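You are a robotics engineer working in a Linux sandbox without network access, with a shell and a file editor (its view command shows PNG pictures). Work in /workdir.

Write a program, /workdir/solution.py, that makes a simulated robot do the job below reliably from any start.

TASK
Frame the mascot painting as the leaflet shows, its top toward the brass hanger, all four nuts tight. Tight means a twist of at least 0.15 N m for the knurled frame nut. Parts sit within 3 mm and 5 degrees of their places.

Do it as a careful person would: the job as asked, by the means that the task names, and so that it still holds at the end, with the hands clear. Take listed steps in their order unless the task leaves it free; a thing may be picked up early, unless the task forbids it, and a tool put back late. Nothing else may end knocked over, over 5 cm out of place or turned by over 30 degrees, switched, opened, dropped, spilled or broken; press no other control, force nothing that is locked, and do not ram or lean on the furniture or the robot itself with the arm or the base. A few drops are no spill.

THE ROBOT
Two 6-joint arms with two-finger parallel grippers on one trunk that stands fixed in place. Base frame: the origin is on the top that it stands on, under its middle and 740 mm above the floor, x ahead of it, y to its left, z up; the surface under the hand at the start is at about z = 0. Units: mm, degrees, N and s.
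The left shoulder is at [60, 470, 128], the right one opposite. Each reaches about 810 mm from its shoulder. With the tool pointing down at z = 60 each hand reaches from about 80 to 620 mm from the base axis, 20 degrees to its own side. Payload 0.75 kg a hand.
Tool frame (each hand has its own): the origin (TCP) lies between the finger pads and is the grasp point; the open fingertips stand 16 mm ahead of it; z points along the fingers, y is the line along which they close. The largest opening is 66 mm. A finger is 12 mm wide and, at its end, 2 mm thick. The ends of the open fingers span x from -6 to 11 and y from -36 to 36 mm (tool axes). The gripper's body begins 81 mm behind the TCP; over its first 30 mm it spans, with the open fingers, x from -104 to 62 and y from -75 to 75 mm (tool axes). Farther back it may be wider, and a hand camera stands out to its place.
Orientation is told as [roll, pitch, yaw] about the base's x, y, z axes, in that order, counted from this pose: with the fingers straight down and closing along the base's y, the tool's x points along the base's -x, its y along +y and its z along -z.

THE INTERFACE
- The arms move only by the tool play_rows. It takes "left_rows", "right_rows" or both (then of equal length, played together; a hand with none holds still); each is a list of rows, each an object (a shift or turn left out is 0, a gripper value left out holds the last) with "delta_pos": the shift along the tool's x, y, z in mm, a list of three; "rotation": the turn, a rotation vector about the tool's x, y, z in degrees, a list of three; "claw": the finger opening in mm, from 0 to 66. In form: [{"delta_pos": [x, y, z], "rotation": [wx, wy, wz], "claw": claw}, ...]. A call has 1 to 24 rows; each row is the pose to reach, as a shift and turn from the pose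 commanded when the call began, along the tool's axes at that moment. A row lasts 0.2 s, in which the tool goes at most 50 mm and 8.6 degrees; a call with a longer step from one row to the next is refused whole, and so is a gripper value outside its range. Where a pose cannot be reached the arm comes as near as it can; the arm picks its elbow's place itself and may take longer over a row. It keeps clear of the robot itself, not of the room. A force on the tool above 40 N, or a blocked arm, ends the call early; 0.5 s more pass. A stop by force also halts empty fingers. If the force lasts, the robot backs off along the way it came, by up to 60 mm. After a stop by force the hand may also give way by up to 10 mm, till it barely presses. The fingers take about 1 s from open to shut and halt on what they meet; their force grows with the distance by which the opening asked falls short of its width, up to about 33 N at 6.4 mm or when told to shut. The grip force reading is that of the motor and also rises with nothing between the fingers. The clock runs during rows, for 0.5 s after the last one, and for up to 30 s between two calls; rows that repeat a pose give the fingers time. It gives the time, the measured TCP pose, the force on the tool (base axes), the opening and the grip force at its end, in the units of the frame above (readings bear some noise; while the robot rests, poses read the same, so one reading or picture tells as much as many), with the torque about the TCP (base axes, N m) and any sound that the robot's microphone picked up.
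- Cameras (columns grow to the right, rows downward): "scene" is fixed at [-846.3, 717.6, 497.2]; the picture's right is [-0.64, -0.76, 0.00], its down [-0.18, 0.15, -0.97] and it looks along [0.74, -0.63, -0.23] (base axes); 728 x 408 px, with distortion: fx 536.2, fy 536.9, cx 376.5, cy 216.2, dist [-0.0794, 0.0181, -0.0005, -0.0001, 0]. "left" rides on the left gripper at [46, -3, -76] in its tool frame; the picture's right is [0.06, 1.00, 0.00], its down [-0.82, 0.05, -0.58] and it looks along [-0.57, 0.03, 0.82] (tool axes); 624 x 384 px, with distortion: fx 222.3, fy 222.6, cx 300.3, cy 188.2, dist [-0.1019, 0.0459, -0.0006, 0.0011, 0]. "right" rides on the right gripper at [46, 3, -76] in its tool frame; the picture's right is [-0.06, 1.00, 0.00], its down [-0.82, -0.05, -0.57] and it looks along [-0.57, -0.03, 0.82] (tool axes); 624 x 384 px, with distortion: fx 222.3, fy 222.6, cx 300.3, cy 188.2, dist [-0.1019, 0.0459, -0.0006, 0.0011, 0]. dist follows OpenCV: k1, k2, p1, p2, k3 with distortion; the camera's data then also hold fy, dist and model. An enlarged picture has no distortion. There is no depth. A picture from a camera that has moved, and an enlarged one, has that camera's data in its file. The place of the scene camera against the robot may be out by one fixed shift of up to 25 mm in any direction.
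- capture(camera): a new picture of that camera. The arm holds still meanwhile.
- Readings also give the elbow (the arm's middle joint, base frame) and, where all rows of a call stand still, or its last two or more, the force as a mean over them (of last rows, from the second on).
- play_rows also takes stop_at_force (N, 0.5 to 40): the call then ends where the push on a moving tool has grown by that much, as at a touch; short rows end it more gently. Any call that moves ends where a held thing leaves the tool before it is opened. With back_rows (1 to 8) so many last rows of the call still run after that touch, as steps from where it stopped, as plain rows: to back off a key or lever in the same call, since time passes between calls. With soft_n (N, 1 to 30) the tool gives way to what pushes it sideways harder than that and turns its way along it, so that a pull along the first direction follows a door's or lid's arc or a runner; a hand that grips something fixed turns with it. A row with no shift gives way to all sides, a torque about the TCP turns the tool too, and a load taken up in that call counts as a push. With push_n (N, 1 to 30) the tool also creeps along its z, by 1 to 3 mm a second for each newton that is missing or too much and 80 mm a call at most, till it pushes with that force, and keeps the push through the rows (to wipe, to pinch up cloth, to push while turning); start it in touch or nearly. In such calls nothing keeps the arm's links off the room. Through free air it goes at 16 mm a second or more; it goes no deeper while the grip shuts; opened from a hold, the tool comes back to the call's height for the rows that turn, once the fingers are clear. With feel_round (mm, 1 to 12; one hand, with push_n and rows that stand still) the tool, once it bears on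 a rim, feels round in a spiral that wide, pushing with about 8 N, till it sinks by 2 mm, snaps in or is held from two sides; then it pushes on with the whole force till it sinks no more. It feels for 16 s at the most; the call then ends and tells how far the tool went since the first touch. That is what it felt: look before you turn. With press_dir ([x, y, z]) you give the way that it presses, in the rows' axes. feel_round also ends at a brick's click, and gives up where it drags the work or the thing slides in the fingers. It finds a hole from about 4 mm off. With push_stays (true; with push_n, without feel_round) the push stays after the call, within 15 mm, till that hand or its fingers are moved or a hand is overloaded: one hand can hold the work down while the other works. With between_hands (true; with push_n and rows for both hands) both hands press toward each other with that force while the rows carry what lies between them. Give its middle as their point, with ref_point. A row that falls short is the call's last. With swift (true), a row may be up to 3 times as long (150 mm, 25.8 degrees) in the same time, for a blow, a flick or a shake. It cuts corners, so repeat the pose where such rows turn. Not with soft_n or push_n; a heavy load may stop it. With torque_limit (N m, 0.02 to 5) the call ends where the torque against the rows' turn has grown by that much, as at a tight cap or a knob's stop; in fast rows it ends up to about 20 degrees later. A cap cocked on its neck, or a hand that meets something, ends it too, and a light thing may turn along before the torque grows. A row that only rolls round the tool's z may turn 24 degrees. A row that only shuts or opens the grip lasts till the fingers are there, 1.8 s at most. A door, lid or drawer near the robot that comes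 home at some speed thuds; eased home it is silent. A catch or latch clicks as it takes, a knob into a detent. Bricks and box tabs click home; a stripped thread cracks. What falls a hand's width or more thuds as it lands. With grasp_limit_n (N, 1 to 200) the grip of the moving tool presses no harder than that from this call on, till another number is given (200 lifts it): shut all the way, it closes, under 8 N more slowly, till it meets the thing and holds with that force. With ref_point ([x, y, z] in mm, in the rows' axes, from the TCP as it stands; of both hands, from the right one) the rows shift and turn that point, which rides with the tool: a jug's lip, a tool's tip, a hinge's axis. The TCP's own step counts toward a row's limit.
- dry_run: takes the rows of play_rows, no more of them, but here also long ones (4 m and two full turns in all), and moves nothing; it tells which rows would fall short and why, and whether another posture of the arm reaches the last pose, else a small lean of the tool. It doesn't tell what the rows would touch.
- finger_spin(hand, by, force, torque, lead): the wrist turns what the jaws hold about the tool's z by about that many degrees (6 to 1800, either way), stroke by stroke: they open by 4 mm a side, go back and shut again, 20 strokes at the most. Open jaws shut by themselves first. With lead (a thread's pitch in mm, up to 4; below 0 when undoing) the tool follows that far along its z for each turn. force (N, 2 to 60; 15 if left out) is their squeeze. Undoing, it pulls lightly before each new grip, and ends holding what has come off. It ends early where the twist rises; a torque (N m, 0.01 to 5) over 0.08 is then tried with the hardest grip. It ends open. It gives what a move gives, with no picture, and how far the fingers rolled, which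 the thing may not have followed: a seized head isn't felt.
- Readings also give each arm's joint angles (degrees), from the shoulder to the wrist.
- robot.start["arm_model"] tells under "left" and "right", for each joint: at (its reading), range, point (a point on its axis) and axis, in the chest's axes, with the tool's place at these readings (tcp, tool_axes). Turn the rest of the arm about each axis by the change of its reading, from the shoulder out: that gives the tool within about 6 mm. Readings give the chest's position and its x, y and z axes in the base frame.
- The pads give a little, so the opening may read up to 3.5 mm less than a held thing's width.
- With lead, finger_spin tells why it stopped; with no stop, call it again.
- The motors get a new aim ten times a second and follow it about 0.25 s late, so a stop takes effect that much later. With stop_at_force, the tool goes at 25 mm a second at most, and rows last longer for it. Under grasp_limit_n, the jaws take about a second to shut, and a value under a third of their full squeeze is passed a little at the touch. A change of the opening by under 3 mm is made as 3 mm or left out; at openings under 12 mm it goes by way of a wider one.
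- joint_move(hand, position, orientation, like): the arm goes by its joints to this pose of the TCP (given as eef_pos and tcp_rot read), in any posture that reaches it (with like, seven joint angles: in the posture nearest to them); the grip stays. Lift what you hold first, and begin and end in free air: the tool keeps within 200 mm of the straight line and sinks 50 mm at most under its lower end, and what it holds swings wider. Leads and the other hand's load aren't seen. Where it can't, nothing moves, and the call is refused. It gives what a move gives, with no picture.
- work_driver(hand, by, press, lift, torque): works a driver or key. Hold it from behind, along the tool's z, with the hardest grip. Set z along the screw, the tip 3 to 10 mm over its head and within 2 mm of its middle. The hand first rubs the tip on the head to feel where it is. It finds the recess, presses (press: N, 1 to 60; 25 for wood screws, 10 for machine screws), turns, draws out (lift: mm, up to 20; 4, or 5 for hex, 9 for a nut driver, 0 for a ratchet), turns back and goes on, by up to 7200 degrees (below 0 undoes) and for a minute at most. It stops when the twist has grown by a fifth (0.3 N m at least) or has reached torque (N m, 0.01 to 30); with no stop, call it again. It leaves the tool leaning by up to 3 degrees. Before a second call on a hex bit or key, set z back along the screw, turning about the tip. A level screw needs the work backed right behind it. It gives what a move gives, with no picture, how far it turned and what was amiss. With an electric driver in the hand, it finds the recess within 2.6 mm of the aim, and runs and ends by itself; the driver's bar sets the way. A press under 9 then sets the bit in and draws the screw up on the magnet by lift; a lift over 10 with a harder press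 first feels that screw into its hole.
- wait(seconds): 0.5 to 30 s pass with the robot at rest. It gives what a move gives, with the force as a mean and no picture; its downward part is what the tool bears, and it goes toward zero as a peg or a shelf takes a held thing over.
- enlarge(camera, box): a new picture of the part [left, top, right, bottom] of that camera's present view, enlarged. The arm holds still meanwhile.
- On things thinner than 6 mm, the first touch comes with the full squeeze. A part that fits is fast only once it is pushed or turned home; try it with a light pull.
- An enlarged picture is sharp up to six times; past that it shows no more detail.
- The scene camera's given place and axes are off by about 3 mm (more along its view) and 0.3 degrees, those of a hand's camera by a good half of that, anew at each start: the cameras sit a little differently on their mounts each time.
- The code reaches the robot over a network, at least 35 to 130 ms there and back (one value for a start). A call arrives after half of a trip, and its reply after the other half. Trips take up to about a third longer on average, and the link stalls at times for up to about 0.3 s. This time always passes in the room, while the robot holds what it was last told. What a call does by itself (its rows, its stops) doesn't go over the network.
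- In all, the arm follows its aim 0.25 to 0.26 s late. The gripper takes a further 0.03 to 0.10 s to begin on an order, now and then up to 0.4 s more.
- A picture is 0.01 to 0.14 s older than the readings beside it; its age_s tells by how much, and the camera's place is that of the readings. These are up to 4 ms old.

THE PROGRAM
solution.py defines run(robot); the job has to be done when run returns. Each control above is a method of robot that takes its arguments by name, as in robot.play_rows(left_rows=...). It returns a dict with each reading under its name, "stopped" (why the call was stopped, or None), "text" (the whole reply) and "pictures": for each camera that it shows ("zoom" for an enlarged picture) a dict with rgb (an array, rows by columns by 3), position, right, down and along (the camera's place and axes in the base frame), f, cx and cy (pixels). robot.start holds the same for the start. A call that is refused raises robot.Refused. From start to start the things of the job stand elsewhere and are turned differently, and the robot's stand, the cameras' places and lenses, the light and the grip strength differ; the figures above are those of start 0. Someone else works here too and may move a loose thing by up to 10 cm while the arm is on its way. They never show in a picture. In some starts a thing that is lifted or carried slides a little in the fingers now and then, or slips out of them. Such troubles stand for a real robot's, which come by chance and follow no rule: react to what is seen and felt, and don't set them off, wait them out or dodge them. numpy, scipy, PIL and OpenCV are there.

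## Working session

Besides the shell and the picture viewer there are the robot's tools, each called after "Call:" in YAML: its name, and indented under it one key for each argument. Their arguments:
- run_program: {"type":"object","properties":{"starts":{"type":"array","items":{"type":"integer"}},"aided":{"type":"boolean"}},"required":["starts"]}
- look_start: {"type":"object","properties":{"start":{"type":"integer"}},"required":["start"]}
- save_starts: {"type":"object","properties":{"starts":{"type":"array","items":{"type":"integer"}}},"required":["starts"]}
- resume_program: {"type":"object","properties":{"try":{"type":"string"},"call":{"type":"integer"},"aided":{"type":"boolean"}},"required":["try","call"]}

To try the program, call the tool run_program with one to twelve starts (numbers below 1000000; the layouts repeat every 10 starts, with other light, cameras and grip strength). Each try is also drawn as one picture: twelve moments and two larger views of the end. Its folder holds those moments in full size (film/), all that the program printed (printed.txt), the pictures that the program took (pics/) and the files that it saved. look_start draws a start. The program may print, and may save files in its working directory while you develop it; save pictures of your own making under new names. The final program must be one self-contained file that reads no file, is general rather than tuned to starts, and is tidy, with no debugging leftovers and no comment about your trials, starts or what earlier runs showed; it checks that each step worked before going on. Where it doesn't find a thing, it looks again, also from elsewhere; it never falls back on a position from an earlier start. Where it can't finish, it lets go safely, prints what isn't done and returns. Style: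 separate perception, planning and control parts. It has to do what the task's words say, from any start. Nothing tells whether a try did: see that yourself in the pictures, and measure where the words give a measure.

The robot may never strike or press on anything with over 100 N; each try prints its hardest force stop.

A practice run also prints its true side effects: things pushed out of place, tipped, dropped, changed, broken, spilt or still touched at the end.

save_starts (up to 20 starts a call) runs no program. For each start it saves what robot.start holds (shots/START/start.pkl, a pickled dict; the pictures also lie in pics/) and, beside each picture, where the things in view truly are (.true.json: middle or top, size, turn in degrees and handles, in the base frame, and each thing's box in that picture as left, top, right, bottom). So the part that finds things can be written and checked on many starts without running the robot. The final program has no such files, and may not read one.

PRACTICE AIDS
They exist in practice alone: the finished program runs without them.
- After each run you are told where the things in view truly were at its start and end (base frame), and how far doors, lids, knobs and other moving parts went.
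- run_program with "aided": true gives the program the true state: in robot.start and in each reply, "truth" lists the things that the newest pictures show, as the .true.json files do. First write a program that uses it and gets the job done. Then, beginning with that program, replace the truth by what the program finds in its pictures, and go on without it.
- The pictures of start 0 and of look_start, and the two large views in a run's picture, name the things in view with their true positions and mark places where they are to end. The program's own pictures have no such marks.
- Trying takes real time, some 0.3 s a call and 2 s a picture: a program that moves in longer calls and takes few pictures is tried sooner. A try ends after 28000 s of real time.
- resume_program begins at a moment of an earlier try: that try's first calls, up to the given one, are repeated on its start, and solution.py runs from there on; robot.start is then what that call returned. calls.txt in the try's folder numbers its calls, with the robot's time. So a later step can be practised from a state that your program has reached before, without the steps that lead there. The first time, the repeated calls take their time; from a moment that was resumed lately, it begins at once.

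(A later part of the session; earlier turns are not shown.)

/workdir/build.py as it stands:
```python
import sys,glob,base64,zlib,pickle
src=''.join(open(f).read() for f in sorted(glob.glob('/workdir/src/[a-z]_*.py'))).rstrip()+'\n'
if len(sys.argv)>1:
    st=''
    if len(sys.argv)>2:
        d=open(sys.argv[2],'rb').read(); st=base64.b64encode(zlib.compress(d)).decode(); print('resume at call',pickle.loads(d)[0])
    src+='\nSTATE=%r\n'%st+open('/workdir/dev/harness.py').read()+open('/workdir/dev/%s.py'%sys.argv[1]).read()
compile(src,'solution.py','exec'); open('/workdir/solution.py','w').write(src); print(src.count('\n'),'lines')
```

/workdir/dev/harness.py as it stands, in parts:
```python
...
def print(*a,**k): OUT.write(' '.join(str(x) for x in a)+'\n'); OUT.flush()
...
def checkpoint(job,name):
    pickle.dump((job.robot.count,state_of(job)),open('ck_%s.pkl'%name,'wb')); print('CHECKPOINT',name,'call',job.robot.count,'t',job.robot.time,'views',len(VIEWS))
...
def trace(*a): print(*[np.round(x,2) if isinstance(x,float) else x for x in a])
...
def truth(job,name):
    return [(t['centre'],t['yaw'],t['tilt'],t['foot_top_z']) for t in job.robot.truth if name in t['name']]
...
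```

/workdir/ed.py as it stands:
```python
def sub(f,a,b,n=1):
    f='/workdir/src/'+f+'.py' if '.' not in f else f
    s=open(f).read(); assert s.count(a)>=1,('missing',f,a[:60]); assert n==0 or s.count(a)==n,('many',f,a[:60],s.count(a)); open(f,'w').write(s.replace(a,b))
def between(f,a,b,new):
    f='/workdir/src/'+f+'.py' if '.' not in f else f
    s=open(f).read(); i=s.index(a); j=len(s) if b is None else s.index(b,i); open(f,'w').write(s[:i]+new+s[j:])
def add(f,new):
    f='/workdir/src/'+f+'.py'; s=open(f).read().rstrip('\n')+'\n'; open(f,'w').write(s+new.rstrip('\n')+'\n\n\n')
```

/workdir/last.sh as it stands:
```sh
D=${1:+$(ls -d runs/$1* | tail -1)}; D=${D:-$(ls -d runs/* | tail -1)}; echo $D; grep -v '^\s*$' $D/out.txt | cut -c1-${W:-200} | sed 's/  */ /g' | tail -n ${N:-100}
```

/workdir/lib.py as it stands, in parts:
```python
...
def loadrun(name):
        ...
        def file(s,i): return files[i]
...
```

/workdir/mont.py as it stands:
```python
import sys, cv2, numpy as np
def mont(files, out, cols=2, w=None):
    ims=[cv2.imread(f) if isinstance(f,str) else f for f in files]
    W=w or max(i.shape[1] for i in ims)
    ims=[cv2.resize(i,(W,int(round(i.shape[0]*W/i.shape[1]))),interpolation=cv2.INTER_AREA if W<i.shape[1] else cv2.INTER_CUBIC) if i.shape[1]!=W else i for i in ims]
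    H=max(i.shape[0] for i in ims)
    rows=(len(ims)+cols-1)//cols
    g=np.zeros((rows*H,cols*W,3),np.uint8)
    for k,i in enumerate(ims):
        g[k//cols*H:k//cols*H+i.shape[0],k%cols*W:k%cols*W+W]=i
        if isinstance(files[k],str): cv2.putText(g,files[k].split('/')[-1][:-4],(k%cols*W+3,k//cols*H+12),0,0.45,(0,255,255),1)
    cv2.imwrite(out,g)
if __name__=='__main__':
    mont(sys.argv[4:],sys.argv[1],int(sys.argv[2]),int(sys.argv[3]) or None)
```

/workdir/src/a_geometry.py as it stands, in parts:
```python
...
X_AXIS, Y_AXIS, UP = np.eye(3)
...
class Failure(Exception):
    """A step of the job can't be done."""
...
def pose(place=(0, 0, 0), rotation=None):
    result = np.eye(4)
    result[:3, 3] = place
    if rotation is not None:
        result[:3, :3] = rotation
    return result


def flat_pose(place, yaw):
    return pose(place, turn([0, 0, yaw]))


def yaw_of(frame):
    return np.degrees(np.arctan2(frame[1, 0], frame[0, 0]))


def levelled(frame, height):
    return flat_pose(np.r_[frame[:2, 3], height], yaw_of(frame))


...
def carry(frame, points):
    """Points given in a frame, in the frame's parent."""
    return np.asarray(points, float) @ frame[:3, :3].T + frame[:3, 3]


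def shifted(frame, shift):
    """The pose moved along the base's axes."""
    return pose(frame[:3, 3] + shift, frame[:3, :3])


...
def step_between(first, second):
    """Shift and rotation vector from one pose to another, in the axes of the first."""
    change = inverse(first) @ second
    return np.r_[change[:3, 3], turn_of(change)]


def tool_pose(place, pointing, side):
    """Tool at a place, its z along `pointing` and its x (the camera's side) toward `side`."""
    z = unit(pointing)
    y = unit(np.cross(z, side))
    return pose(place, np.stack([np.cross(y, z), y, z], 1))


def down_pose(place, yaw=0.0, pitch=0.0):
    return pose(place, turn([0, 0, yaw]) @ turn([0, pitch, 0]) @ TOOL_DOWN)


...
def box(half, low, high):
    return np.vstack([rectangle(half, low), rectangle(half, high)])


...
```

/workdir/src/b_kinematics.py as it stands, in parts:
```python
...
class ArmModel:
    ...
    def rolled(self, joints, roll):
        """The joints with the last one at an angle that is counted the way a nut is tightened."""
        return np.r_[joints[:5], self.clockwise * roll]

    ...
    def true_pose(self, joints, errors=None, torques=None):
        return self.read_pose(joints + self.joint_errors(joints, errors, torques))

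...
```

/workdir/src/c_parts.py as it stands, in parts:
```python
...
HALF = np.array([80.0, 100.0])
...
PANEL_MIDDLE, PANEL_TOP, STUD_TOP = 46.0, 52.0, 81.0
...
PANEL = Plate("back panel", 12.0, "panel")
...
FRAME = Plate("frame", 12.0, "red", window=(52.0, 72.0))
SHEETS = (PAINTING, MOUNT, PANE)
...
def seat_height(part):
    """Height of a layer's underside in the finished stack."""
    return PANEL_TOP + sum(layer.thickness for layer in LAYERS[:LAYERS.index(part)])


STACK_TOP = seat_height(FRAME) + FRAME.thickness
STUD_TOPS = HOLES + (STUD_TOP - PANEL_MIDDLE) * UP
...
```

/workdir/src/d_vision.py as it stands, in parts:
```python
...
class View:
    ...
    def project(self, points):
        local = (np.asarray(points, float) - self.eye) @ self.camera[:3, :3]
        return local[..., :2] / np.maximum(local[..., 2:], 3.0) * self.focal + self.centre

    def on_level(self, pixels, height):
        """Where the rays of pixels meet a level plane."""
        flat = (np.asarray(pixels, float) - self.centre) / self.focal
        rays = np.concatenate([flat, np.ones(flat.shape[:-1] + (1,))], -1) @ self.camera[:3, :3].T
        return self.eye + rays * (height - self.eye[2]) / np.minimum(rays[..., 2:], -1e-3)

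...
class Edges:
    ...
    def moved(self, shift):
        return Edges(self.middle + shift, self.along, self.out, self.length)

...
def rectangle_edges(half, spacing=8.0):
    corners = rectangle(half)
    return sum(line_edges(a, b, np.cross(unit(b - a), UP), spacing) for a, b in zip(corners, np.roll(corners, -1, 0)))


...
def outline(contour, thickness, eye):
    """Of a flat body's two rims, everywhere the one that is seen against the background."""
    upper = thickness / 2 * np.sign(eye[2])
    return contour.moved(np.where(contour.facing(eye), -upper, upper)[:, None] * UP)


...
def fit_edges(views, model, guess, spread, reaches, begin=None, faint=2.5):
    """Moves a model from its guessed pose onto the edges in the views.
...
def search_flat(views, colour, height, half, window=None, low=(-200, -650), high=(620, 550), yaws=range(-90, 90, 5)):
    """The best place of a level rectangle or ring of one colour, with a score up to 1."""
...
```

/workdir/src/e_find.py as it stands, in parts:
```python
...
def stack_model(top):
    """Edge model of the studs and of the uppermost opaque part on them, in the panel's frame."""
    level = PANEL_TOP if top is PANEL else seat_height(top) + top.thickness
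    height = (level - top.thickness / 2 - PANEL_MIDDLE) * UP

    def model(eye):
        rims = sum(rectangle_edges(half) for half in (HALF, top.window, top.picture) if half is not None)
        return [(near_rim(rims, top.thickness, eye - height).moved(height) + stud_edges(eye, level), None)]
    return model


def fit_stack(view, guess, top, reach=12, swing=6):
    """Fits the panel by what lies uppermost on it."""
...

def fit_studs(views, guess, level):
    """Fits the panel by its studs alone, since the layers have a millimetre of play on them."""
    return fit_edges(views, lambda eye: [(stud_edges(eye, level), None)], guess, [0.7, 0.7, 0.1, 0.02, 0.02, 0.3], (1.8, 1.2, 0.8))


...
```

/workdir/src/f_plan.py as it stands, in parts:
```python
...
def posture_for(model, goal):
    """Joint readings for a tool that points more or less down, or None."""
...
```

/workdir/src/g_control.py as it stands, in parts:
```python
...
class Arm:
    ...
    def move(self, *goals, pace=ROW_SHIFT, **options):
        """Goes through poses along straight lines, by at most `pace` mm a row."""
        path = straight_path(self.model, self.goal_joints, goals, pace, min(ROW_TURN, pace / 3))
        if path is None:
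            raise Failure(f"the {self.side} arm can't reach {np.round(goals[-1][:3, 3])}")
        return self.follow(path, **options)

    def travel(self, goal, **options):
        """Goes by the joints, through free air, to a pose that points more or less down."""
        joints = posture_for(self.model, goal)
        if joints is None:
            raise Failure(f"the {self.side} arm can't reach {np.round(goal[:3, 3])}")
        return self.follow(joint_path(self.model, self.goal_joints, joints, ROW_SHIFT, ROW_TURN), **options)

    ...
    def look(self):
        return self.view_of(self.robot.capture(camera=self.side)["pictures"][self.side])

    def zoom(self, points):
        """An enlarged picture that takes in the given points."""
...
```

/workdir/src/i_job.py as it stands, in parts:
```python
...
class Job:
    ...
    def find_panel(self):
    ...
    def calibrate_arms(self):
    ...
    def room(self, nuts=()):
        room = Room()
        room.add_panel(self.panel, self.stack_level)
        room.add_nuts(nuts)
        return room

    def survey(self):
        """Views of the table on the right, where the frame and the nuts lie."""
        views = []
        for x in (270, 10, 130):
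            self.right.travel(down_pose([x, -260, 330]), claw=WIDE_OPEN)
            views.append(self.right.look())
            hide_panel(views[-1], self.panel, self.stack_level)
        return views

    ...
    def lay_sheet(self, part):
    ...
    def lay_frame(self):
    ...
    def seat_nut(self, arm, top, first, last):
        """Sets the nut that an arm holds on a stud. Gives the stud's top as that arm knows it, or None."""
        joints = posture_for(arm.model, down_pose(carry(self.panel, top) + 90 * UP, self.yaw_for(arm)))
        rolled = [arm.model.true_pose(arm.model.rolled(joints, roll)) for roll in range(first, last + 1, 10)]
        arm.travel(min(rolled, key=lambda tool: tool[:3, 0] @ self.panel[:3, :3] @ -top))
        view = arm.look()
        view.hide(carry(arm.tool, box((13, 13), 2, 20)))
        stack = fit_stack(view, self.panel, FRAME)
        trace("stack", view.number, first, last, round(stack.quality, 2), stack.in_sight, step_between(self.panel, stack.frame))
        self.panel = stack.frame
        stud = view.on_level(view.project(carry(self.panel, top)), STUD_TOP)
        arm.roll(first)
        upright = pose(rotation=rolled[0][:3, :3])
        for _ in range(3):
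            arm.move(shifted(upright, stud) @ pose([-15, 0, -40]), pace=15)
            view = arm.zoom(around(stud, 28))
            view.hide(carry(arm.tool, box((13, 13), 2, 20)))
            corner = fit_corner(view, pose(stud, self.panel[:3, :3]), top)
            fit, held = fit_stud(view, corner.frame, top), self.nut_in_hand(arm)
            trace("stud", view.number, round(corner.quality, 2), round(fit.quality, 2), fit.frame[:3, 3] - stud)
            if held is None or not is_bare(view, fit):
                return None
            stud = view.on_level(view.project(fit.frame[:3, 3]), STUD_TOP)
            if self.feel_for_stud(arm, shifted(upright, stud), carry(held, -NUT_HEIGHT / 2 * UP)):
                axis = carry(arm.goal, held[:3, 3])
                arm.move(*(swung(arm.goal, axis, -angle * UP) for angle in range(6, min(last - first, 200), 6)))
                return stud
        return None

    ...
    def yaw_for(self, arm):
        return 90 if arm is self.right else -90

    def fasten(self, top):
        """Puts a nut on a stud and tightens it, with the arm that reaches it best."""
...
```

```bash
cd /workdir && N=400 W=130 sh last.sh | grep -v '^nut\|^stroke 0\|^at nut' | head -70
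```

```text
runs/032_start4
CHECKPOINT nut0 call 277 t 436.9 views 9
stack 9 -160 160 0.78 59 [ 2.02 1.83 2.75 0.15 -0.17 0.06]
in hand 11 0.91 [-3.07 0.68 13.34] [ 0. -0. -1.]
stud 10 0.85 1.0 [-1.1 -0.2 -0.46]
dab [0. 4.5 0. ] [-0.31 4.48 0.84] [ 1.1 -0.3 2.3]
dab [0. 0. 0.] [-0.64 0.74 2.75] [-0.5 1.9 4.7]
STOP stopped in row 20 (left hand): the torque grew by the amount asked; the commanded pose is now the measured one []
stroke 1 -1.45 -38.0 [-0.38 3.68 8.94] [[227.0, 140.0, 79.0]]
STOP stopped in row 3 (left hand): the torque grew by the amount asked; the commanded pose is now the measured one []
stroke 2 -0.48 140.0 [-0.14 3.95 9.1 ] [[227.0, 140.0, 79.0]]
[([227.0, 140.0, 79.0], 153.0, 0, [72.0, 85.0])] [([175.0, 54.0, 61.0], -90.0, 0, [40.0, 81.0])]
CHECKPOINT tight2 call 352 t 584.1 views 21
CHECKPOINT nut1 call 372 t 609.8 views 27
stack 27 -160 160 0.58 67 [12.26 0.59 0.42 -0.05 -0.04 2.23]
in hand 29 1.0 [-2.71 0.71 13.55] [-0.02 0. -1. ]
stud 28 0.26 0.5 [1.14 3.4 0.68]
CHECKPOINT nut1 call 395 t 647.3 views 32
stack 32 -160 160 0.39 66 [10.72 -4.72 0.83 0.09 -0.22 -4.68]
in hand 34 1.0 [-0.85 0.7 11.14] [ 0.01 0.01 -1. ]
stud 33 0.21 0.6 [-1.77 3.88 0.72]
CHECKPOINT nut1 call 418 t 682.0 views 37
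stack 37 -160 160 0.46 63 [ 1.79 -0.73 0.67 -0.04 0.16 0.54]
in hand 39 1.0 [-0.63 0.69 10.38] [ 0. 0. -1.]
stud 38 0.18 0.0 [-2.09 -3.59 -0.28]
CHECKPOINT nut1 call 439 t 714.1 views 42
stack 42 -160 160 0.41 61 [-0.06 0.26 -0.54 -0.1 0.09 -0.04]
in hand 44 1.0 [-0.9 0.7 12.76] [ 0. 0. -1.]
stud 43 0.18 0.0 [-1.6 -3.64 0.34]
CHECKPOINT nut1 call 460 t 746.2 views 47
stack 47 -160 160 0.47 60 [-1.81 0.06 -0.06 -0.18 -0.25 -0.19]
in hand 49 1.0 [ 0.24 0.69 10.84] [ 0. 0.01 -1. ]
stud 48 0.23 0.33 [-2.28 -0.02 -0.31]
CHECKPOINT nut1 call 485 t 783.2 views 52
stack 52 -160 160 0.53 62 [ 3.21 -1.12 0.61 0.04 -0.02 -0.93]
in hand 54 1.0 [ 0.16 0.71 14.64] [-0.01 0. -1. ]
stud 53 0.2 0.15 [-2.41 -0.53 -0.13]
Traceback (most recent call last):
 File "solution.py", line 1812, in run
 experiment(job)
 ~~~~~~~~~~^^^^^
 File "solution.py", line 1819, in experiment
 job.fasten(STUD_TOPS[i]); print([t for t in truth(job,'nut') if t[0][2]>50],truth(job,'back'))
 ~~~~~~~~~~^^^^^^^^^^^^^^
 File "solution.py", line 1751, in fasten
 raise Failure("a nut could not be screwed on")
<run_path>.Failure: a nut could not be screwed on
END t 803.7 calls 497 views 55 cpu 10
```

```bash
cd /workdir && cat > e1.py <<'EOF'
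from ed import *
sub('c_parts','''STACK_TOP = seat_height(FRAME) + FRAME.thickness''','''def face_height(part):
    return PANEL_TOP if part is PANEL else seat_height(part) + part.thickness


STACK_TOP = face_height(FRAME)''')
sub('e_find','level = PANEL_TOP if top is PANEL else seat_height(top) + top.thickness','level = face_height(top)',2)
sub('e_find','''def fit_studs(''','''def find_stack(view, near, top):
    """Rough pose of the panel, by the colour of what lies uppermost on it, with a score up to 1."""
    middle = face_height(top) - top.thickness / 2
    score, guess = search_flat([view], top.colour, middle, HALF, top.window or top.picture,
                               near[:2, 3] - 280, near[:2, 3] + 280, yaw_of(near) + np.arange(-40, 41, 4))

    def model(eye):
        return [(outline(rectangle_edges(HALF), top.thickness, eye), top.colour)]

    return score, levelled(fit_edges([view], model, guess, [5, 5, 0.01, 0.01, 0.01, 3], (8, 5, 3)).frame, PANEL_MIDDLE)


def fit_studs(''')
sub('i_job','''    def survey(self):''','''    def locate_panel(self, arm):
        """Finds the panel anew from high above, as it is loose and may have been moved."""
        side = 1 if arm is self.left else -1
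        for offset in ([0, 110 * side, 220], [-40, 160 * side, 260], [70, 130 * side, 240]):
            arm.travel(tool_pose(carry(self.panel, 20 * UP) + offset, np.negative(offset), -X_AXIS))
            view = arm.look()
            score, rough = find_stack(view, self.panel, self.uppermost)
            if score < 0.3:
                trace("LOST", view.number, score)
                continue
            view = arm.zoom(carry(rough, box(HALF + 15, 0, 40)))
            fit = fit_stack(view, rough, self.uppermost, 4, 2)
            trace("locate", view.number, score, fit.quality, step_between(self.panel, rough), step_between(rough, fit.frame), fit.frame[:2, 3] + [14, 0], [t[:2] for t in truth(self, "back")])
            if fit.quality > 0.5:
                middle = carry(fit.frame, (self.stack_level - PANEL_MIDDLE) * UP)
                self.panel = flat_pose(view.on_level(view.project(middle), self.stack_level) * [1, 1, 0] + PANEL_MIDDLE * UP, yaw_of(fit.frame))
                return
        raise Failure("the back panel is out of sight")

    def survey(self):''')
between('i_job','''        joints = posture_for(arm.model, down_pose(carry(self.panel, top) + 90 * UP, self.yaw_for(arm)))
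        rolled''','''        for _ in range(3):
            arm.move(shifted(upright''','''        self.locate_panel(arm)
        stud = carry(self.panel, top)
        joints = posture_for(arm.model, down_pose(stud + 40 * UP, self.yaw_for(arm)))
        upright = pose(rotation=arm.model.true_pose(arm.model.rolled(joints, first))[:3, :3])
        arm.travel(shifted(upright, stud + 90 * UP))
''')
add('i_job','''
    def do(self):
        self.find_panel()
        self.calibrate_arms()
        checkpoint(self, "cal")
        for part in SHEETS:
            self.lay_sheet(part)
        checkpoint(self, "sheets")
        self.lay_frame()
        checkpoint(self, "framed")
        # Crosswise, beginning where the mast leaves the least room.
        nearest = np.linalg.norm(carry(self.panel, STUD_TOPS), axis=1).argmin()
        for corner in (0, 2, 1, 3):
            self.fasten(STUD_TOPS[(nearest + corner) % 4])
''')
EOF
python3 e1.py; printf 'def experiment(job):\n    job.do(); print("DONE")\n' > dev/xa.py; python3 build.py xa
cat > summ.sh <<'EOF'
for d in $(ls -d runs/$1*); do echo "$d: $(grep -a 'CHECKPOINT' $d/out.txt | tail -1 | cut -d' ' -f2) $(grep -a 'Failure\|Error\|Dropped\|Refused\|DONE\|^END' $d/out.txt | grep -av '^ ' | cut -c1-110 | tr '\n' ' ')"; done
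EOF
```

```text
1860 lines
```

Call:
run_program:
  starts: [0,1,2,3,4,5,6,7,8,9]
  aided: true

```text
start 0: the program ran to its end; ended at 375 s after 258 calls; force stops 0; side effects: pf art is still touched; picture: runs/033_start0/film.png
truly, at the start (base frame, mm): mascot painting middle [204.0, 187.0, 86.0], turned -6.0 degrees; cream window mount middle [214.0, 283.0, 86.0], turned -6.0 degrees; clear acrylic pane middle [209.0, 235.0, 86.0], turned -6.0 degrees; red picture frame middle [196.0, -274.0, 6.0], turned -99.0 degrees; knurled frame nut middle [46.0, -143.0, 7.0], turned -96.0 degrees; knurled frame nut middle [39.0, -243.0, 7.0], turned -65.0 degrees; knurled frame nut middle [43.0, -319.0, 7.0], turned -82.0 degrees; knurled frame nut middle [-24.0, -274.0, 7.0], turned -81.0 degrees; leaflet middle [425.0, -130.0, 133.0], turned -85.0 degrees; slotted sheet stand middle [209.0, 233.0, 13.0], turned -96.0 degrees; frame back panel middle [174.0, -50.0, 61.0], turned -90.0 degrees
truly, at the end (base frame, mm): mascot painting middle [163.0, -48.0, 101.0], turned -91.0 degrees; cream window mount middle [214.0, 283.0, 86.0], turned -6.0 degrees; clear acrylic pane middle [209.0, 236.0, 86.0], turned -6.0 degrees; red picture frame middle [196.0, -264.0, 6.0], turned -99.0 degrees; knurled frame nut middle [46.0, -143.0, 7.0], turned -96.0 degrees; knurled frame nut middle [39.0, -243.0, 7.0], turned -65.0 degrees; knurled frame nut middle [43.0, -319.0, 7.0], turned -82.0 degrees; knurled frame nut middle [-24.0, -274.0, 7.0], turned -81.0 degrees; frame back panel middle [176.0, -49.0, 61.0], turned -90.0 degrees; leaflet middle [425.0, -130.0, 133.0], turned -85.0 degrees; slotted sheet stand middle [209.0, 236.0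, 13.0], turned -96.0 degrees

start 1: the program ran to its end; ended at 900 s after 663 calls; force stops 6, the hardest at 46 N; side effects: none; picture: runs/033_start1/film.png
truly, at the start (base frame, mm): mascot painting middle [158.0, 199.0, 86.0], turned 6.0 degrees; cream window mount middle [148.0, 294.0, 86.0], turned 6.0 degrees; clear acrylic pane middle [153.0, 246.0, 86.0], turned 6.0 degrees; red picture frame middle [226.0, -225.0, 6.0], turned -84.0 degrees; knurled frame nut middle [82.0, -130.0, 7.0], turned -73.0 degrees; knurled frame nut middle [-6.0, -217.0, 7.0], turned -60.0 degrees; knurled frame nut middle [17.0, -325.0, 7.0], turned -55.0 degrees; slotted sheet stand middle [153.0, 245.0, 13.0], turned -84.0 degrees
truly, at the end (base frame, mm): mascot painting middle [180.0, 36.0, 54.0], turned -96.0 degrees; cream window mount middle [180.0, 36.0, 56.0], turned -96.0 degrees; clear acrylic pane middle [181.0, 36.0, 59.0], turned -96.0 degrees; red picture frame middle [182.0, 37.0, 66.0], turned -96.0 degrees; knurled frame nut middle [169.0, 30.0, 67.0], turned -98.0 degrees; knurled frame nut middle [107.0, -43.0, 79.0], turned 40.0 degrees; knurled frame nut middle [167.0, -46.0, 79.0], turned -155.0 degrees; knurled frame nut middle [17.0, -325.0, 7.0], turned -55.0 degrees; frame back panel middle [195.0, 35.0, 61.0], turned -96.0 degrees; slotted sheet stand middle [153.0, 245.0, 13.0], turned -84.0 degrees; leaflet middle [466.0, -65.0, 133.0], turned -81.0 degrees

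start 2: the program ran to its end; ended at 361 s after 221 calls; force stops 0; side effects: none; picture: runs/033_start2/film.png
truly, at the start (base frame, mm): mascot painting middle [177.0, 158.0, 86.0], turned 13.0 degrees; cream window mount middle [155.0, 252.0, 86.0], turned 13.0 degrees; clear acrylic pane middle [166.0, 205.0, 86.0], turned 13.0 degrees; red picture frame middle [195.0, -246.0, 6.0], turned -82.0 degrees; knurled frame nut middle [-4.0, -157.0, 7.0], turned -123.0 degrees; knurled frame nut middle [62.0, -271.0, 7.0], turned -107.0 degrees; knurled frame nut middle [-3.0, -218.0, 7.0], turned -82.0 degrees; knurled frame nut middle [74.0, -351.0, 7.0], turned -85.0 degrees; leaflet middle [468.0, -86.0, 133.0], turned -101.0 degrees; frame back panel middle [174.0, -50.0, 61.0], turned -90.0 degrees; slotted sheet stand middle [166.0, 203.0, 13.0], turned -77.0 degrees
truly, at the end (base frame, mm): mascot painting middle [159.0, -51.0, 54.0], turned -90.0 degrees; cream window mount middle [159.0, -51.0, 56.0], turned -90.0 degrees; clear acrylic pane middle [159.0, -51.0, 59.0], turned -90.0 degrees; red picture frame middle [177.0, -262.0, 6.0], turned -79.0 degrees; knurled frame nut middle [-4.0, -157.0, 7.0], turned -123.0 degrees; knurled frame nut middle [62.0, -271.0, 7.0], turned -107.0 degrees; knurled frame nut middle [-3.0, -218.0, 7.0], turned -82.0 degrees; knurled frame nut middle [74.0, -351.0, 7.0], turned -85.0 degrees; frame back panel middle [174.0, -51.0, 61.0], turned -90.0 degrees; slotted sheet stand middle [166.0, 206.0, 13.0], turned -77.0 degrees; leaflet middle [468.0, -86.0, 133.0], turned -101.0 degrees

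start 3: the program ran to its end; ended at 789 s after 520 calls; force stops 6, the hardest at 48 N; side effects: none; picture: runs/033_start3/film.png
truly, at the start (base frame, mm): mascot painting middle [212.0, 262.0, 86.0], turned 25.0 degrees; cream window mount middle [171.0, 349.0, 86.0], turned 25.0 degrees; clear acrylic pane middle [191.0, 306.0, 86.0], turned 25.0 degrees; red picture frame middle [189.0, -243.0, 6.0], turned -87.0 degrees; knurled frame nut middle [71.0, -100.0, 7.0], turned -61.0 degrees; knurled frame nut middle [40.0, -156.0, 7.0], turned -55.0 degrees; knurled frame nut middle [7.0, -242.0, 7.0], turned -106.0 degrees; knurled frame nut middle [63.0, -269.0, 7.0], turned -107.0 degrees; slotted sheet stand middle [192.0, 304.0, 13.0], turned -65.0 degrees; frame back panel middle [174.0, 50.0, 61.0], turned -90.0 degrees; leaflet middle [480.0, 4.0, 133.0], turned -83.0 degrees
truly, at the end (base frame, mm): mascot painting middle [170.0, 57.0, 54.0], turned -89.0 degrees; cream window mount middle [170.0, 57.0, 56.0], turned -89.0 degrees; clear acrylic pane middle [171.0, 57.0, 59.0], turned -89.0 degrees; red picture frame middle [171.0, 58.0, 66.0], turned -89.0 degrees; knurled frame nut middle [106.0, -29.0, 79.0], turned 71.0 degrees; knurled frame nut middle [157.0, 44.0, 67.0], turned 22.0 degrees; knurled frame nut middle [174.0, -40.0, 79.0], turned 162.0 degrees; knurled frame nut middle [116.0, 51.0, 79.0], turned -18.0 degrees; frame back panel middle [184.0, 58.0, 61.0], turned -89.0 degrees; slotted sheet stand middle [190.0, 307.0, 13.0], turned -65.0 degrees; leaflet middle [480.0, 4.0, 133.0], turned -83.0 degrees

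start 4: the program ran to its end; ended at 459 s after 299 calls; force stops 0; side effects: pf nut0 is still touched; picture: runs/033_start4/film.png
truly, at the start (base frame, mm): mascot painting middle [177.0, 211.0, 86.0], turned -9.0 degrees; cream window mount middle [193.0, 306.0, 86.0], turned -9.0 degrees; clear acrylic pane middle [185.0, 258.0, 86.0], turned -9.0 degrees; red picture frame middle [215.0, -186.0, 6.0], turned -70.0 degrees; knurled frame nut middle [56.0, -112.0, 7.0], turned -102.0 degrees; knurled frame nut middle [76.0, -179.0, 7.0], turned -96.0 degrees; knurled frame nut middle [-2.0, -222.0, 7.0], turned -123.0 degrees; knurled frame nut middle [133.0, -340.0, 7.0], turned -87.0 degrees; leaflet middle [452.0, 186.0, 133.0], turned -76.0 degrees; frame back panel middle [174.0, 50.0, 61.0], turned -90.0 degrees; slotted sheet stand middle [185.0, 257.0, 13.0], turned -99.0 degrees
truly, at the end (base frame, mm): mascot painting middle [161.0, 46.0, 54.0], turned -89.0 degrees; cream window mount middle [161.0, 46.0, 56.0], turned -89.0 degrees; clear acrylic pane middle [161.0, 46.0, 59.0], turned -89.0 degrees; red picture frame middle [160.0, 54.0, 87.0], turned -90.0 degrees; knurled frame nut middle [228.0, -75.0, 300.0], turned -103.0 degrees; knurled frame nut middle [76.0, -179.0, 7.0], turned -96.0 degrees; knurled frame nut middle [-2.0, -222.0, 7.0], turned -123.0 degrees; knurled frame nut middle [133.0, -340.0, 7.0], turned -87.0 degrees; frame back panel middle [175.0, 48.0, 61.0], turned -89.0 degrees; slotted sheet stand middle [185.0, 262.0, 13.0], turned -99.0 degrees; leaflet middle [452.0, 186.0, 133.0], turned -76.0 degrees

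start 5: the program ran to its end; ended at 1199 s after 755 calls; force stops 0; side effects: none; picture: runs/033_start5/film.png
truly, at the start (base frame, mm): mascot painting middle [230.0, 214.0, 86.0], turned 17.0 degrees; cream window mount middle [202.0, 306.0, 86.0], turned 17.0 degrees; clear acrylic pane middle [216.0, 260.0, 86.0], turned 17.0 degrees; red picture frame middle [214.0, -181.0, 6.0], turned -77.0 degrees; knurled frame nut middle [74.0, -52.0, 7.0], turned -125.0 degrees; knurled frame nut middle [-31.0, -121.0, 7.0], turned -102.0 degrees; knurled frame nut middle [19.0, -174.0, 7.0], turned -125.0 degrees; knurled frame nut middle [45.0, -287.0, 7.0], turned -55.0 degrees; slotted sheet stand middle [217.0, 258.0, 13.0], turned -73.0 degrees; leaflet middle [475.0, 42.0, 133.0], turned -96.0 degrees; frame back panel middle [174.0, 50.0, 61.0], turned -90.0 degrees
truly, at the end (base frame, mm): mascot painting middle [163.0, 33.0, 53.0], turned -92.0 degrees; cream window mount middle [163.0, 33.0, 56.0], turned -92.0 degrees; clear acrylic pane middle [163.0, 33.0, 59.0], turned -92.0 degrees; red picture frame middle [164.0, 33.0, 66.0], turned -93.0 degrees; knurled frame nut middle [94.0, -50.0, 79.0], turned -103.0 degrees; knurled frame nut middle [226.0, -56.0, 79.0], turned 39.0 degrees; knurled frame nut middle [233.0, 116.0, 79.0], turned 155.0 degrees; knurled frame nut middle [148.0, 25.0, 67.0], turned 23.0 degrees; frame back panel middle [178.0, 33.0, 61.0], turned -93.0 degrees; slotted sheet stand middle [216.0, 261.0, 13.0], turned -73.0 degrees; leaflet middle [475.0, 42.0, 133.0], turned -96.0 degrees

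start 6: the program ran to its end; ended at 658 s after 455 calls; force stops 0; side effects: none; picture: runs/033_start6/film.png
truly, at the start (base frame, mm): mascot painting middle [107.0, 195.0, 86.0], turned -30.0 degrees; cream window mount middle [155.0, 278.0, 86.0], turned -30.0 degrees; clear acrylic pane middle [131.0, 236.0, 86.0], turned -30.0 degrees; red picture frame middle [270.0, -335.0, 6.0], turned -97.0 degrees; knurled frame nut middle [67.0, -172.0, 7.0], turned -116.0 degrees; knurled frame nut middle [130.0, -314.0, 7.0], turned -96.0 degrees; knurled frame nut middle [137.0, -374.0, 7.0], turned -61.0 degrees; leaflet middle [403.0, 65.0, 133.0], turned -86.0 degrees; frame back panel middle [174.0, -50.0, 61.0], turned -90.0 degrees; slotted sheet stand middle [130.0, 235.0, 13.0], turned -120.0 degrees
truly, at the end (base frame, mm): mascot painting middle [161.0, -54.0, 54.0], turned -91.0 degrees; cream window mount middle [161.0, -54.0, 56.0], turned -91.0 degrees; clear acrylic pane middle [161.0, -54.0, 59.0], turned -91.0 degrees; red picture frame middle [161.0, -53.0, 66.0], turned -92.0 degrees; knurled frame nut middle [97.0, 35.0, 79.0], turned 0.0 degrees; knurled frame nut middle [67.0, -172.0, 7.0], turned -116.0 degrees; knurled frame nut middle [130.0, -314.0, 7.0], turned -96.0 degrees; knurled frame nut middle [125.0, -358.0, 7.0], turned -76.0 degrees; frame back panel middle [175.0, -53.0, 61.0], turned -91.0 degrees; slotted sheet stand middle [132.0, 238.0, 13.0], turned -120.0 degrees; leaflet middle [403.0, 65.0, 133.0], turned -86.0 degrees

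start 7: the program ran to its end; ended at 525 s after 358 calls; force stops 0; side effects: pf nut0 is still touched; picture: runs/033_start7/film.png
truly, at the start (base frame, mm): mascot painting middle [160.0, 207.0, 86.0], turned 31.0 degrees; cream window mount middle [111.0, 290.0, 86.0], turned 31.0 degrees; clear acrylic pane middle [136.0, 248.0, 86.0], turned 31.0 degrees; red picture frame middle [206.0, -265.0, 6.0], turned -93.0 degrees; knurled frame nut middle [34.0, -114.0, 7.0], turned -63.0 degrees; knurled frame nut middle [80.0, -226.0, 7.0], turned -93.0 degrees; knurled frame nut middle [87.0, -295.0, 7.0], turned -60.0 degrees; knurled frame nut middle [-8.0, -341.0, 7.0], turned -111.0 degrees; leaflet middle [435.0, -65.0, 133.0], turned -84.0 degrees; frame back panel middle [174.0, -50.0, 61.0], turned -90.0 degrees; slotted sheet stand middle [136.0, 247.0, 13.0], turned -59.0 degrees
truly, at the end (base frame, mm): mascot painting middle [162.0, -53.0, 54.0], turned -89.0 degrees; cream window mount middle [162.0, -53.0, 56.0], turned -89.0 degrees; clear acrylic pane middle [162.0, -53.0, 59.0], turned -89.0 degrees; red picture frame middle [163.0, -51.0, 67.0], turned -89.0 degrees; knurled frame nut middle [199.0, -59.0, 252.0], turned 43.0 degrees; knurled frame nut middle [80.0, -226.0, 7.0], turned -93.0 degrees; knurled frame nut middle [87.0, -295.0, 7.0], turned -60.0 degrees; knurled frame nut middle [-8.0, -341.0, 7.0], turned -111.0 degrees; frame back panel middle [176.0, -52.0, 61.0], turned -89.0 degrees; leaflet middle [436.0, -64.0, 133.0], turned -84.0 degrees; slotted sheet stand middle [135.0, 249.0, 13.0], turned -59.0 degrees

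start 8: the program ran to its end; ended at 1141 s after 762 calls; force stops 1, the hardest at 43 N; side effects: none; picture: runs/033_start8/film.png
truly, at the start (base frame, mm): mascot painting middle [129.0, 222.0, 86.0], turned 5.0 degrees; cream window mount middle [121.0, 318.0, 86.0], turned 5.0 degrees; clear acrylic pane middle [125.0, 270.0, 86.0], turned 5.0 degrees; red picture frame middle [205.0, -176.0, 6.0], turned -87.0 degrees; knurled frame nut middle [76.0, -33.0, 7.0], turned -95.0 degrees; knurled frame nut middle [28.0, -83.0, 7.0], turned -82.0 degrees; knurled frame nut middle [13.0, -257.0, 7.0], turned -64.0 degrees; knurled frame nut middle [-7.0, -307.0, 7.0], turned -80.0 degrees; slotted sheet stand middle [125.0, 268.0, 13.0], turned -85.0 degrees; frame back panel middle [174.0, 50.0, 61.0], turned -90.0 degrees; leaflet middle [473.0, -22.0, 133.0], turned -108.0 degrees
truly, at the end (base frame, mm): mascot painting middle [162.0, 48.0, 53.0], turned -90.0 degrees; cream window mount middle [162.0, 48.0, 56.0], turned -90.0 degrees; clear acrylic pane middle [162.0, 48.0, 59.0], turned -90.0 degrees; red picture frame middle [163.0, 50.0, 66.0], turned -90.0 degrees; knurled frame nut middle [76.0, -33.0, 7.0], turned -95.0 degrees; knurled frame nut middle [97.0, -37.0, 79.0], turned -93.0 degrees; knurled frame nut middle [229.0, 135.0, 79.0], turned -156.0 degrees; knurled frame nut middle [229.0, -37.0, 79.0], turned 159.0 degrees; slotted sheet stand middle [125.0, 270.0, 13.0], turned -85.0 degrees; frame back panel middle [177.0, 49.0, 61.0], turned -90.0 degrees; leaflet middle [473.0, -22.0, 133.0], turned -108.0 degrees

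start 9: the program ran to its end; ended at 332 s after 206 calls; force stops 0; side effects: none; picture: runs/033_start9/film.png
truly, at the start (base frame, mm): mascot painting middle [189.0, 135.0, 86.0], turned -19.0 degrees; cream window mount middle [221.0, 226.0, 86.0], turned -19.0 degrees; clear acrylic pane middle [205.0, 180.0, 86.0], turned -19.0 degrees; red picture frame middle [193.0, -262.0, 6.0], turned -73.0 degrees; knurled frame nut middle [21.0, -136.0, 7.0], turned -84.0 degrees; knurled frame nut middle [-20.0, -219.0, 7.0], turned -76.0 degrees; knurled frame nut middle [-6.0, -345.0, 7.0], turned -96.0 degrees; knurled frame nut middle [45.0, -305.0, 7.0], turned -74.0 degrees; frame back panel middle [174.0, -50.0, 61.0], turned -90.0 degrees; leaflet middle [494.0, -48.0, 133.0], turned -92.0 degrees; slotted sheet stand middle [204.0, 179.0, 13.0], turned -109.0 degrees
truly, at the end (base frame, mm): mascot painting middle [159.0, -51.0, 54.0], turned -90.0 degrees; cream window mount middle [159.0, -51.0, 56.0], turned -90.0 degrees; clear acrylic pane middle [159.0, -50.0, 59.0], turned -90.0 degrees; red picture frame middle [194.0, -275.0, 6.0], turned -71.0 degrees; knurled frame nut middle [21.0, -136.0, 7.0], turned -84.0 degrees; knurled frame nut middle [-20.0, -219.0, 7.0], turned -76.0 degrees; knurled frame nut middle [-6.0, -345.0, 7.0], turned -96.0 degrees; knurled frame nut middle [45.0, -305.0, 7.0], turned -74.0 degrees; frame back panel middle [174.0, -50.0, 61.0], turned -90.0 degrees; slotted sheet stand middle [205.0, 182.0, 13.0], turned -109.0 degrees; leaflet middle [494.0, -48.0, 133.0], turned -92.0 degrees
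```

```bash
cd /workdir; sh summ.sh 033
```

```text
runs/033_start0: painting <run_path>.Failure: the painting would not go over the studs END t 375.0 calls 258 views 87 cpu 18 
runs/033_start1: nut0 <run_path>.Failure: a nut could not be screwed on END t 900.1 calls 663 views 158 cpu 35 
runs/033_start2: sheets <run_path>.Dropped: the right hand lost what it held END t 361.0 calls 221 views 66 cpu 14 
runs/033_start3: nut0 <run_path>.Failure: a nut could not be screwed on END t 788.5 calls 520 views 137 cpu 27 
runs/033_start4: nut0 <run_path>.Failure: the back panel is out of sight END t 458.6 calls 299 views 92 cpu 18 
runs/033_start5: nut2 <run_path>.Failure: a nut could not be screwed on END t 1199.1 calls 755 views 170 cpu 31 
runs/033_start6: nut0 <run_path>.Failure: a nut could not be screwed on END t 658.2 calls 455 views 125 cpu 27 
runs/033_start7: nut0 <run_path>.Failure: the right arm can't reach [198. -55. 255.] END t 525.3 calls 358 views 98 cpu 22 
runs/033_start8: nut2 <run_path>.Failure: a nut could not be screwed on END t 1140.8 calls 762 views 183 cpu 49 
runs/033_start9: sheets <run_path>.Dropped: the right hand lost what it held END t 331.6 calls 206 views 62 cpu 13 
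```

```bash
cd /workdir && N=400 W=150 sh last.sh 033_start0 | sed -n '/CHECKPOINT painting/,$p' | head -16; for s in 2 9; do N=400 W=150 sh last.sh 033_start$s | sed -n '/CHECKPOINT sheets/,/Traceback/p' ; done; N=400 W=150 sh last.sh 033_start4 | sed -n '/CHECKPOINT frame /,/CHECKPOINT framed/p'
```

```text
CHECKPOINT painting call 155 t 221.3 views 48
layer 48 0.79 [ 2.68 0.04 1.53 0.34 -0.45 0.26] [[2.2, -47.6, 34.9], [1.3, -47.1, 27.5]]
stack 49 0.72 [ 1.9 0.92 -0.1 0.04 0.62 0.9 ] studs 0.8 [ 0.13 -0.07 -0. -0. -0. -0.02]
layer 51 0.76 [-0.13 0.97 -0.14 -0.03 0.04 -0.05] [[-0.1, 1.5, 9.9], [-0.1, 1.5, 11.4]]
layer 52 0.76 [-0.01 0.09 0.4 0.03 -0.09 -0.04] [[0.3, 0.3, 8.0], [0.5, 0.2, 8.7]]
layer 53 0.78 [-0.22 0.18 -0.34 -0.05 0.04 0.06] [[1.3, -0.1, 6.3], [2.1, -0.8, 5.4]]
low r t239 p [ 153.8 -139.6 87.4] dp [2.1 0.1 9.6] dq [-0.28 -1.08 0.07 0.04 1.06 0.21] F [ 1.2 -3.8 14.5] M [-1.53 0.23 0.04] w 2.2
layer 54 0.76 [-0.34 0.26 -0.26 -0.08 -0.05 0.04] [[1.8, -0.2, 6.7], [2.0, -0.4, 5.8]]
low r t244 p [ 154.5 -139.5 87.4] dp [2.8 0.2 9.6] dq [-0.69 -0.83 -0.14 -0.6 1.29 0.49] F [-0.8 -5.4 17.8] M [-1.85 0.18 -0.06] w 2.2
layer 55 0.79 [-0.31 0.22 -0.12 -0.05 -0.03 0.04] [[1.8, 0.2, 6.7], [2.1, -0.0, 6.1]]
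low r t248 p [ 154.5 -139.1 87.4] dp [2.8 0.6 9.6] dq [-0.6 -0.83 -0.19 -0.51 1.24 0.42] F [ 0.8 -4.6 16.1] M [-2.09 0.23 0.1 ] w 2.2
layer 56 0.76 [ 0.57 0.1 0.21 0.04 0.08 -0.13] [[1.6, 0.4, 10.7], [1.2, 0.7, 13.6]]
layer 57 0.76 [-0.55 -0.09 -0.37 -0.03 0.02 0.1 ] [[0.2, 0.5, 5.6], [-0.0, 0.6, 4.5]]
layer 58 0.79 [-0.13 0.04 0.11 0. -0.16 0.11] [[1.5, -0.1, 6.4], [1.9, -0.4, 4.9]]
low r t265 p [ 153.9 -139.3 87.1] dp [2.5 0.7 9.9] dq [-0.23 -1.19 -0.02 0.13 0.87 0.61] F [-1.4 -2.3 14.3] M [-1.32 0.17 -0.16] w 2.2
layer 59 0.73 [-0.34 0.22 0.01 -0.07 -0.17 0.14] [[1.6, 0.6, 6.4], [2.0, 0.3, 5.3]]
CHECKPOINT sheets call 204 t 336.9 views 61
frame 64 0.66 [ 0.34 0.9 0.82 0.01 -0.02 -0.51]
frame 65 0.91 [ 0.85 0.09 -0.83 0.37 0.13 0.23]
at frame r t353 p [ 189.3 -342.5 16.8] dp [ 0.1 -0.5 -0.2] dq [-0.17 0.23 -0.15 0.05 0.25 -0.36] F [-0.7 -1.3 -0.4] M [-0.12 0.04 0. ] w 45.9
STOP stopped in row 9 (right hand): the held thing left the tool; the commanded pose is now the measured one []
Traceback (most recent call last):
CHECKPOINT sheets call 190 t 309.6 views 57
frame 60 0.62 [ 2.79 0.82 0.34 0.16 -0.09 -0.1 ]
frame 61 0.79 [-2.01 0.58 -0.27 0.5 0.19 -0.19]
at frame r t324 p [ 218.2 -345.9 16.4] dp [ 0.2 -1. -0.7] dq [-0.33 0.3 -0.11 0.09 0.19 -0.19] F [-0.2 0.3 -2. ] M [ 0.03 -0.02 -0.02] w 45.9
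STOP stopped in row 6 (right hand): the held thing left the tool; the commanded pose is now the measured one []
Traceback (most recent call last):
CHECKPOINT frame call 227 t 368.1 views 68
layer 68 0.46 [-2.42 6.67 -1.75 -0.26 0.64 0.11] [[-2.5, -40.0, 42.8], [-2.6, -40.1, 34.7]]
stack 69 0.61 [-0.63 2.9 -0.38 0.39 -0.29 -0.05] studs 0.47 [ 0.03 -0.33 0. 0. -0. -0.07]
layer 71 0.48 [ 1.47 -5.24 -3.45 -0.29 0.04 -0.05] [[2.9, -4.6, 12.0], [3.0, -4.6, 13.3]]
layer 72 0.73 [ 1.78 -2.01 -4.8 -1.95 0.16 -0.11] [[1.0, -1.8, 5.5], [1.1, -2.0, -1.9]]
layer 73 0.79 [-0.66 -1.05 -0.19 0.62 -0.03 0.29] [[1.3, -3.2, -7.5], [0.6, -3.0, -17.7]]
low r t386 p [159. -34.5 102.2] dp [ 0.1 0.7 -1.2] dq [ 0. 0.18 -0.05 0.02 -0.16 -0.06] F [-0.2 1.3 -2.4] M [-0.13 -0.01 0.13] w 27.4
layer 74 0.81 [-0.76 -1.24 -0.09 0.67 -0.68 0.37] [[1.3, -3.9, -8.1], [0.9, -3.8, -17.3]]
low r t391 p [158.9 -35. 102.3] dp [-0. 0.2 -1.1] dq [ 0.02 0.21 -0.11 -0.02 0.07 0.17] F [-1.6 0. -1.4] M [-0.09 -0.01 -0.03] w 27.4
layer 75 0.88 [-0.31 -1.33 -0.33 0.7 -0.92 0.32] [[2.3, -4.9, -8.1], [1.4, -4.5, -16.8]]
low r t396 p [159.5 -35.8 102.6] dp [ 0.6 -0.6 -0.8] dq [-0.18 0.04 0.1 0.2 -0.02 -0.29] F [-0.2 0.6 0.1] M [-0.24 0.06 0.07] w 27.4
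layer 76 0.91 [-0.9 -1.27 -0.78 0.28 -0.93 0.46] [[0.9, -1.1, 9.6], [-0.3, -0.2, 13.5]]
layer 77 0.93 [-0.06 -0. 0.21 -0.05 -0.01 -0.01] [[0.3, -0.2, 8.0], [0.0, 0.0, 7.1]]
layer 78 0.66 [-0.21 -0.87 0.89 1.26 -0.93 0.03] [[-0.7, -0.2, -4.7], [-1.0, 0.1, -3.6]]
low r t417 p [157.4 -31.3 107. ] dp [-0.4 1. 0.6] dq [ 0.03 -0.16 0.13 0.11 -0.41 -0.08] F [-1.3 -0.2 -0.4] M [ 0.15 -0.14 0.11] w 27.4
frame down r t420 p [157.4 -31.8 104.4] dp [-0.5 1.2 12. ] dq [ 0.02 -1.44 -0.15 0.16 0.12 -0.2 ] F [-1.8 -6.7 10.4] M [-0.06 -0.02 0.09] w 27.4
layer 79 0.28 [ 4.91 -1.94 2. 0.41 -0.97 0.13] [[5.2, -2.0, -20.2], [4.8, -1.8, -16.8]]
CHECKPOINT framed call 270 t 425.6 views 80
```

```bash
cd /workdir; N=400 W=150 sh last.sh 033_start0 | sed -n '/CHECKPOINT cal/,/CHECKPOINT painting/p' | grep -a 'shift\|STOP\|at frame'; cat > t7.py <<'EOF'
from lib import *
ims=[]
for s in (2,9):
    st,log,V=loadrun('033_start%d'%s)
    for n,k,r in log[-6:]: print(s,n,len(k.get('right_rows',[])),r.get('time_s'),r.get('right_eef_pos'),r.get('right_grip_width'),r.get('right_finger_force'),r.get('right_contact_force'),r.get('stopped'))
st,log,V=loadrun('033_start4')
mont([V.file(i) for i in (68,72,73,78,79)]+['runs/033_start0/film/'+sorted(__import__('os').listdir('runs/033_start0/film'))[-2]],'m.png',3,440)
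EOF
python3 t7.py
```

```text
shift frame [ 186.5 -274.86 6. ] -9.58 [-32. 16. 0.]
STOP None ["right hand out of reach, approached as far as the arm can: row 2 (row 2: the arm would meet the robot's body; short by 5.0 mm and 0.0 degr
at frame r t77 p [ 172.1 -357.3 45.8] dp [ 0.2 0.1 -0.2] dq [-0.03 0.09 -0.01 -0. -0.08 -0.02] F [ 1.8 1.2 -1.5] M [-0.08 0.02 0. ] w 46.1
shift frame [ 186.58 -274.78 6. ] -9.72 [-32. 16. 0.]
STOP None ["right hand out of reach, approached as far as the arm can: row 2 (row 2: the arm would meet the robot's body; short by 5.0 mm and 0.0 degr
at frame r t96 p [ 171.8 -359. 45.9] dp [ 0.2 0. -0.3] dq [-0.05 0.09 0.01 0. -0.1 -0.05] F [ 1.7 1. -0.7] M [-0.09 0.02 0.05] w 46.1
shift frame [ 186.36 -274.67 6. ] -9.66 [-32. 16. 0.]
STOP None ["right hand out of reach, approached as far as the arm can: row 2 (row 2: the arm would meet the robot's body; short by 5.0 mm and 0.0 degr
at frame r t115 p [ 171.2 -357.5 45.1] dp [ 0.4 0.2 -0.5] dq [-0.05 0.19 -0.01 -0. -0.18 -0.05] F [ 0. -0.3 0.1] M [-0.07 0.03 0.03] w 45.7
shift frame [ 186.5 -274.73 6. ] -9.61 [-32. 16. 0.]
STOP None ["right hand out of reach, approached as far as the arm can: row 2 (row 2: the arm would meet the robot's body; short by 5.0 mm and 0.0 degr
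at frame r t134 p [ 172. -358.3 45.6] dp [-0.1 -0.4 -0.4] dq [ 0.09 0.12 0.01 -0.17 0.03 0.3 ] F [-1. -1. -1.1] M [ 0.01 -0.05 0.05] w 46.1
shift frame [ 186.43 -274.73 6. ] -9.57 [-32. 16. 0.]
STOP None ["right hand out of reach, approached as far as the arm can: row 2 (row 2: the arm would meet the robot's body; short by 5.0 mm and 0.0 degr
at frame r t153 p [ 172.6 -357.7 44.8] dp [-0.1 -0.3 -0.1] dq [ 0.03 0.01 0.01 -0.08 0.05 0.08] F [-1.4 -2.8 0. ] M [-0.02 -0.05 0.04] w 46.1
shift frame [ 186.79 -274.74 6. ] -9.62 [-32. 16. 0.]
STOP None ["right hand out of reach, approached as far as the arm can: row 2 (row 2: the arm would meet the robot's body; short by 3.0 mm and 0.0 degr
at frame r t172 p [ 171.5 -356.9 45.5] dp [-0.1 -0.3 -0.1] dq [ 0.03 0.01 0.01 -0.08 0.05 0.08] F [-0.4 -2. 0.2] M [ 0.03 -0.04 0. ] w 46.1
2 play_rows 8 352.6 [191.4, -337.0, 17.8] 45.9 0.1 [-0.7, -1.3, -0.4] None
2 play_rows 1 353.9 [191.8, -336.7, 17.9] 27.3 21.1 [0.4, -0.3, -0.3] None
2 play_rows 0 355.2 [192.0, -336.7, 18.0] 27.3 21.1 [-0.2, 0.1, -0.1] None
2 play_rows 6 357.1 [192.6, -334.6, 39.2] 27.3 20.4 [0.7, 0.1, -0.8] None
2 play_rows 18 360.1 [182.2, -293.9, 145.1] 0.0 15.3 [-0.1, 0.4, -0.4] stopped in row 9 (right hand): the held thing left the tool; the commanded pose is now the measured one
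2 joint_move 0 361.0 [181.9, -294.3, 145.2] 0.0 15.2 [-1.8, -2.2, -2.2] None
9 play_rows 8 324.2 [216.9, -343.3, 18.1] 45.9 0.0 [-0.2, 0.3, -2.0] None
9 play_rows 1 325.4 [216.8, -343.3, 18.1] 27.2 25.6 [0.1, 0.2, -0.2] None
9 play_rows 0 326.7 [216.9, -343.3, 18.2] 27.2 26.4 [0.2, 0.0, 0.7] None
9 play_rows 6 328.5 [218.4, -342.7, 39.4] 27.2 26.5 [-2.1, -1.4, -0.6] None
9 play_rows 18 330.8 [215.9, -343.8, 136.1] 0.0 16.4 [0.9, 0.6, 0.5] stopped in row 6 (right hand): the held thing left the tool; the commanded pose is now the measured one
9 joint_move 0 331.6 [215.0, -344.4, 136.2] 0.0 16.6 [-1.8, -0.1, -0.1] None
```

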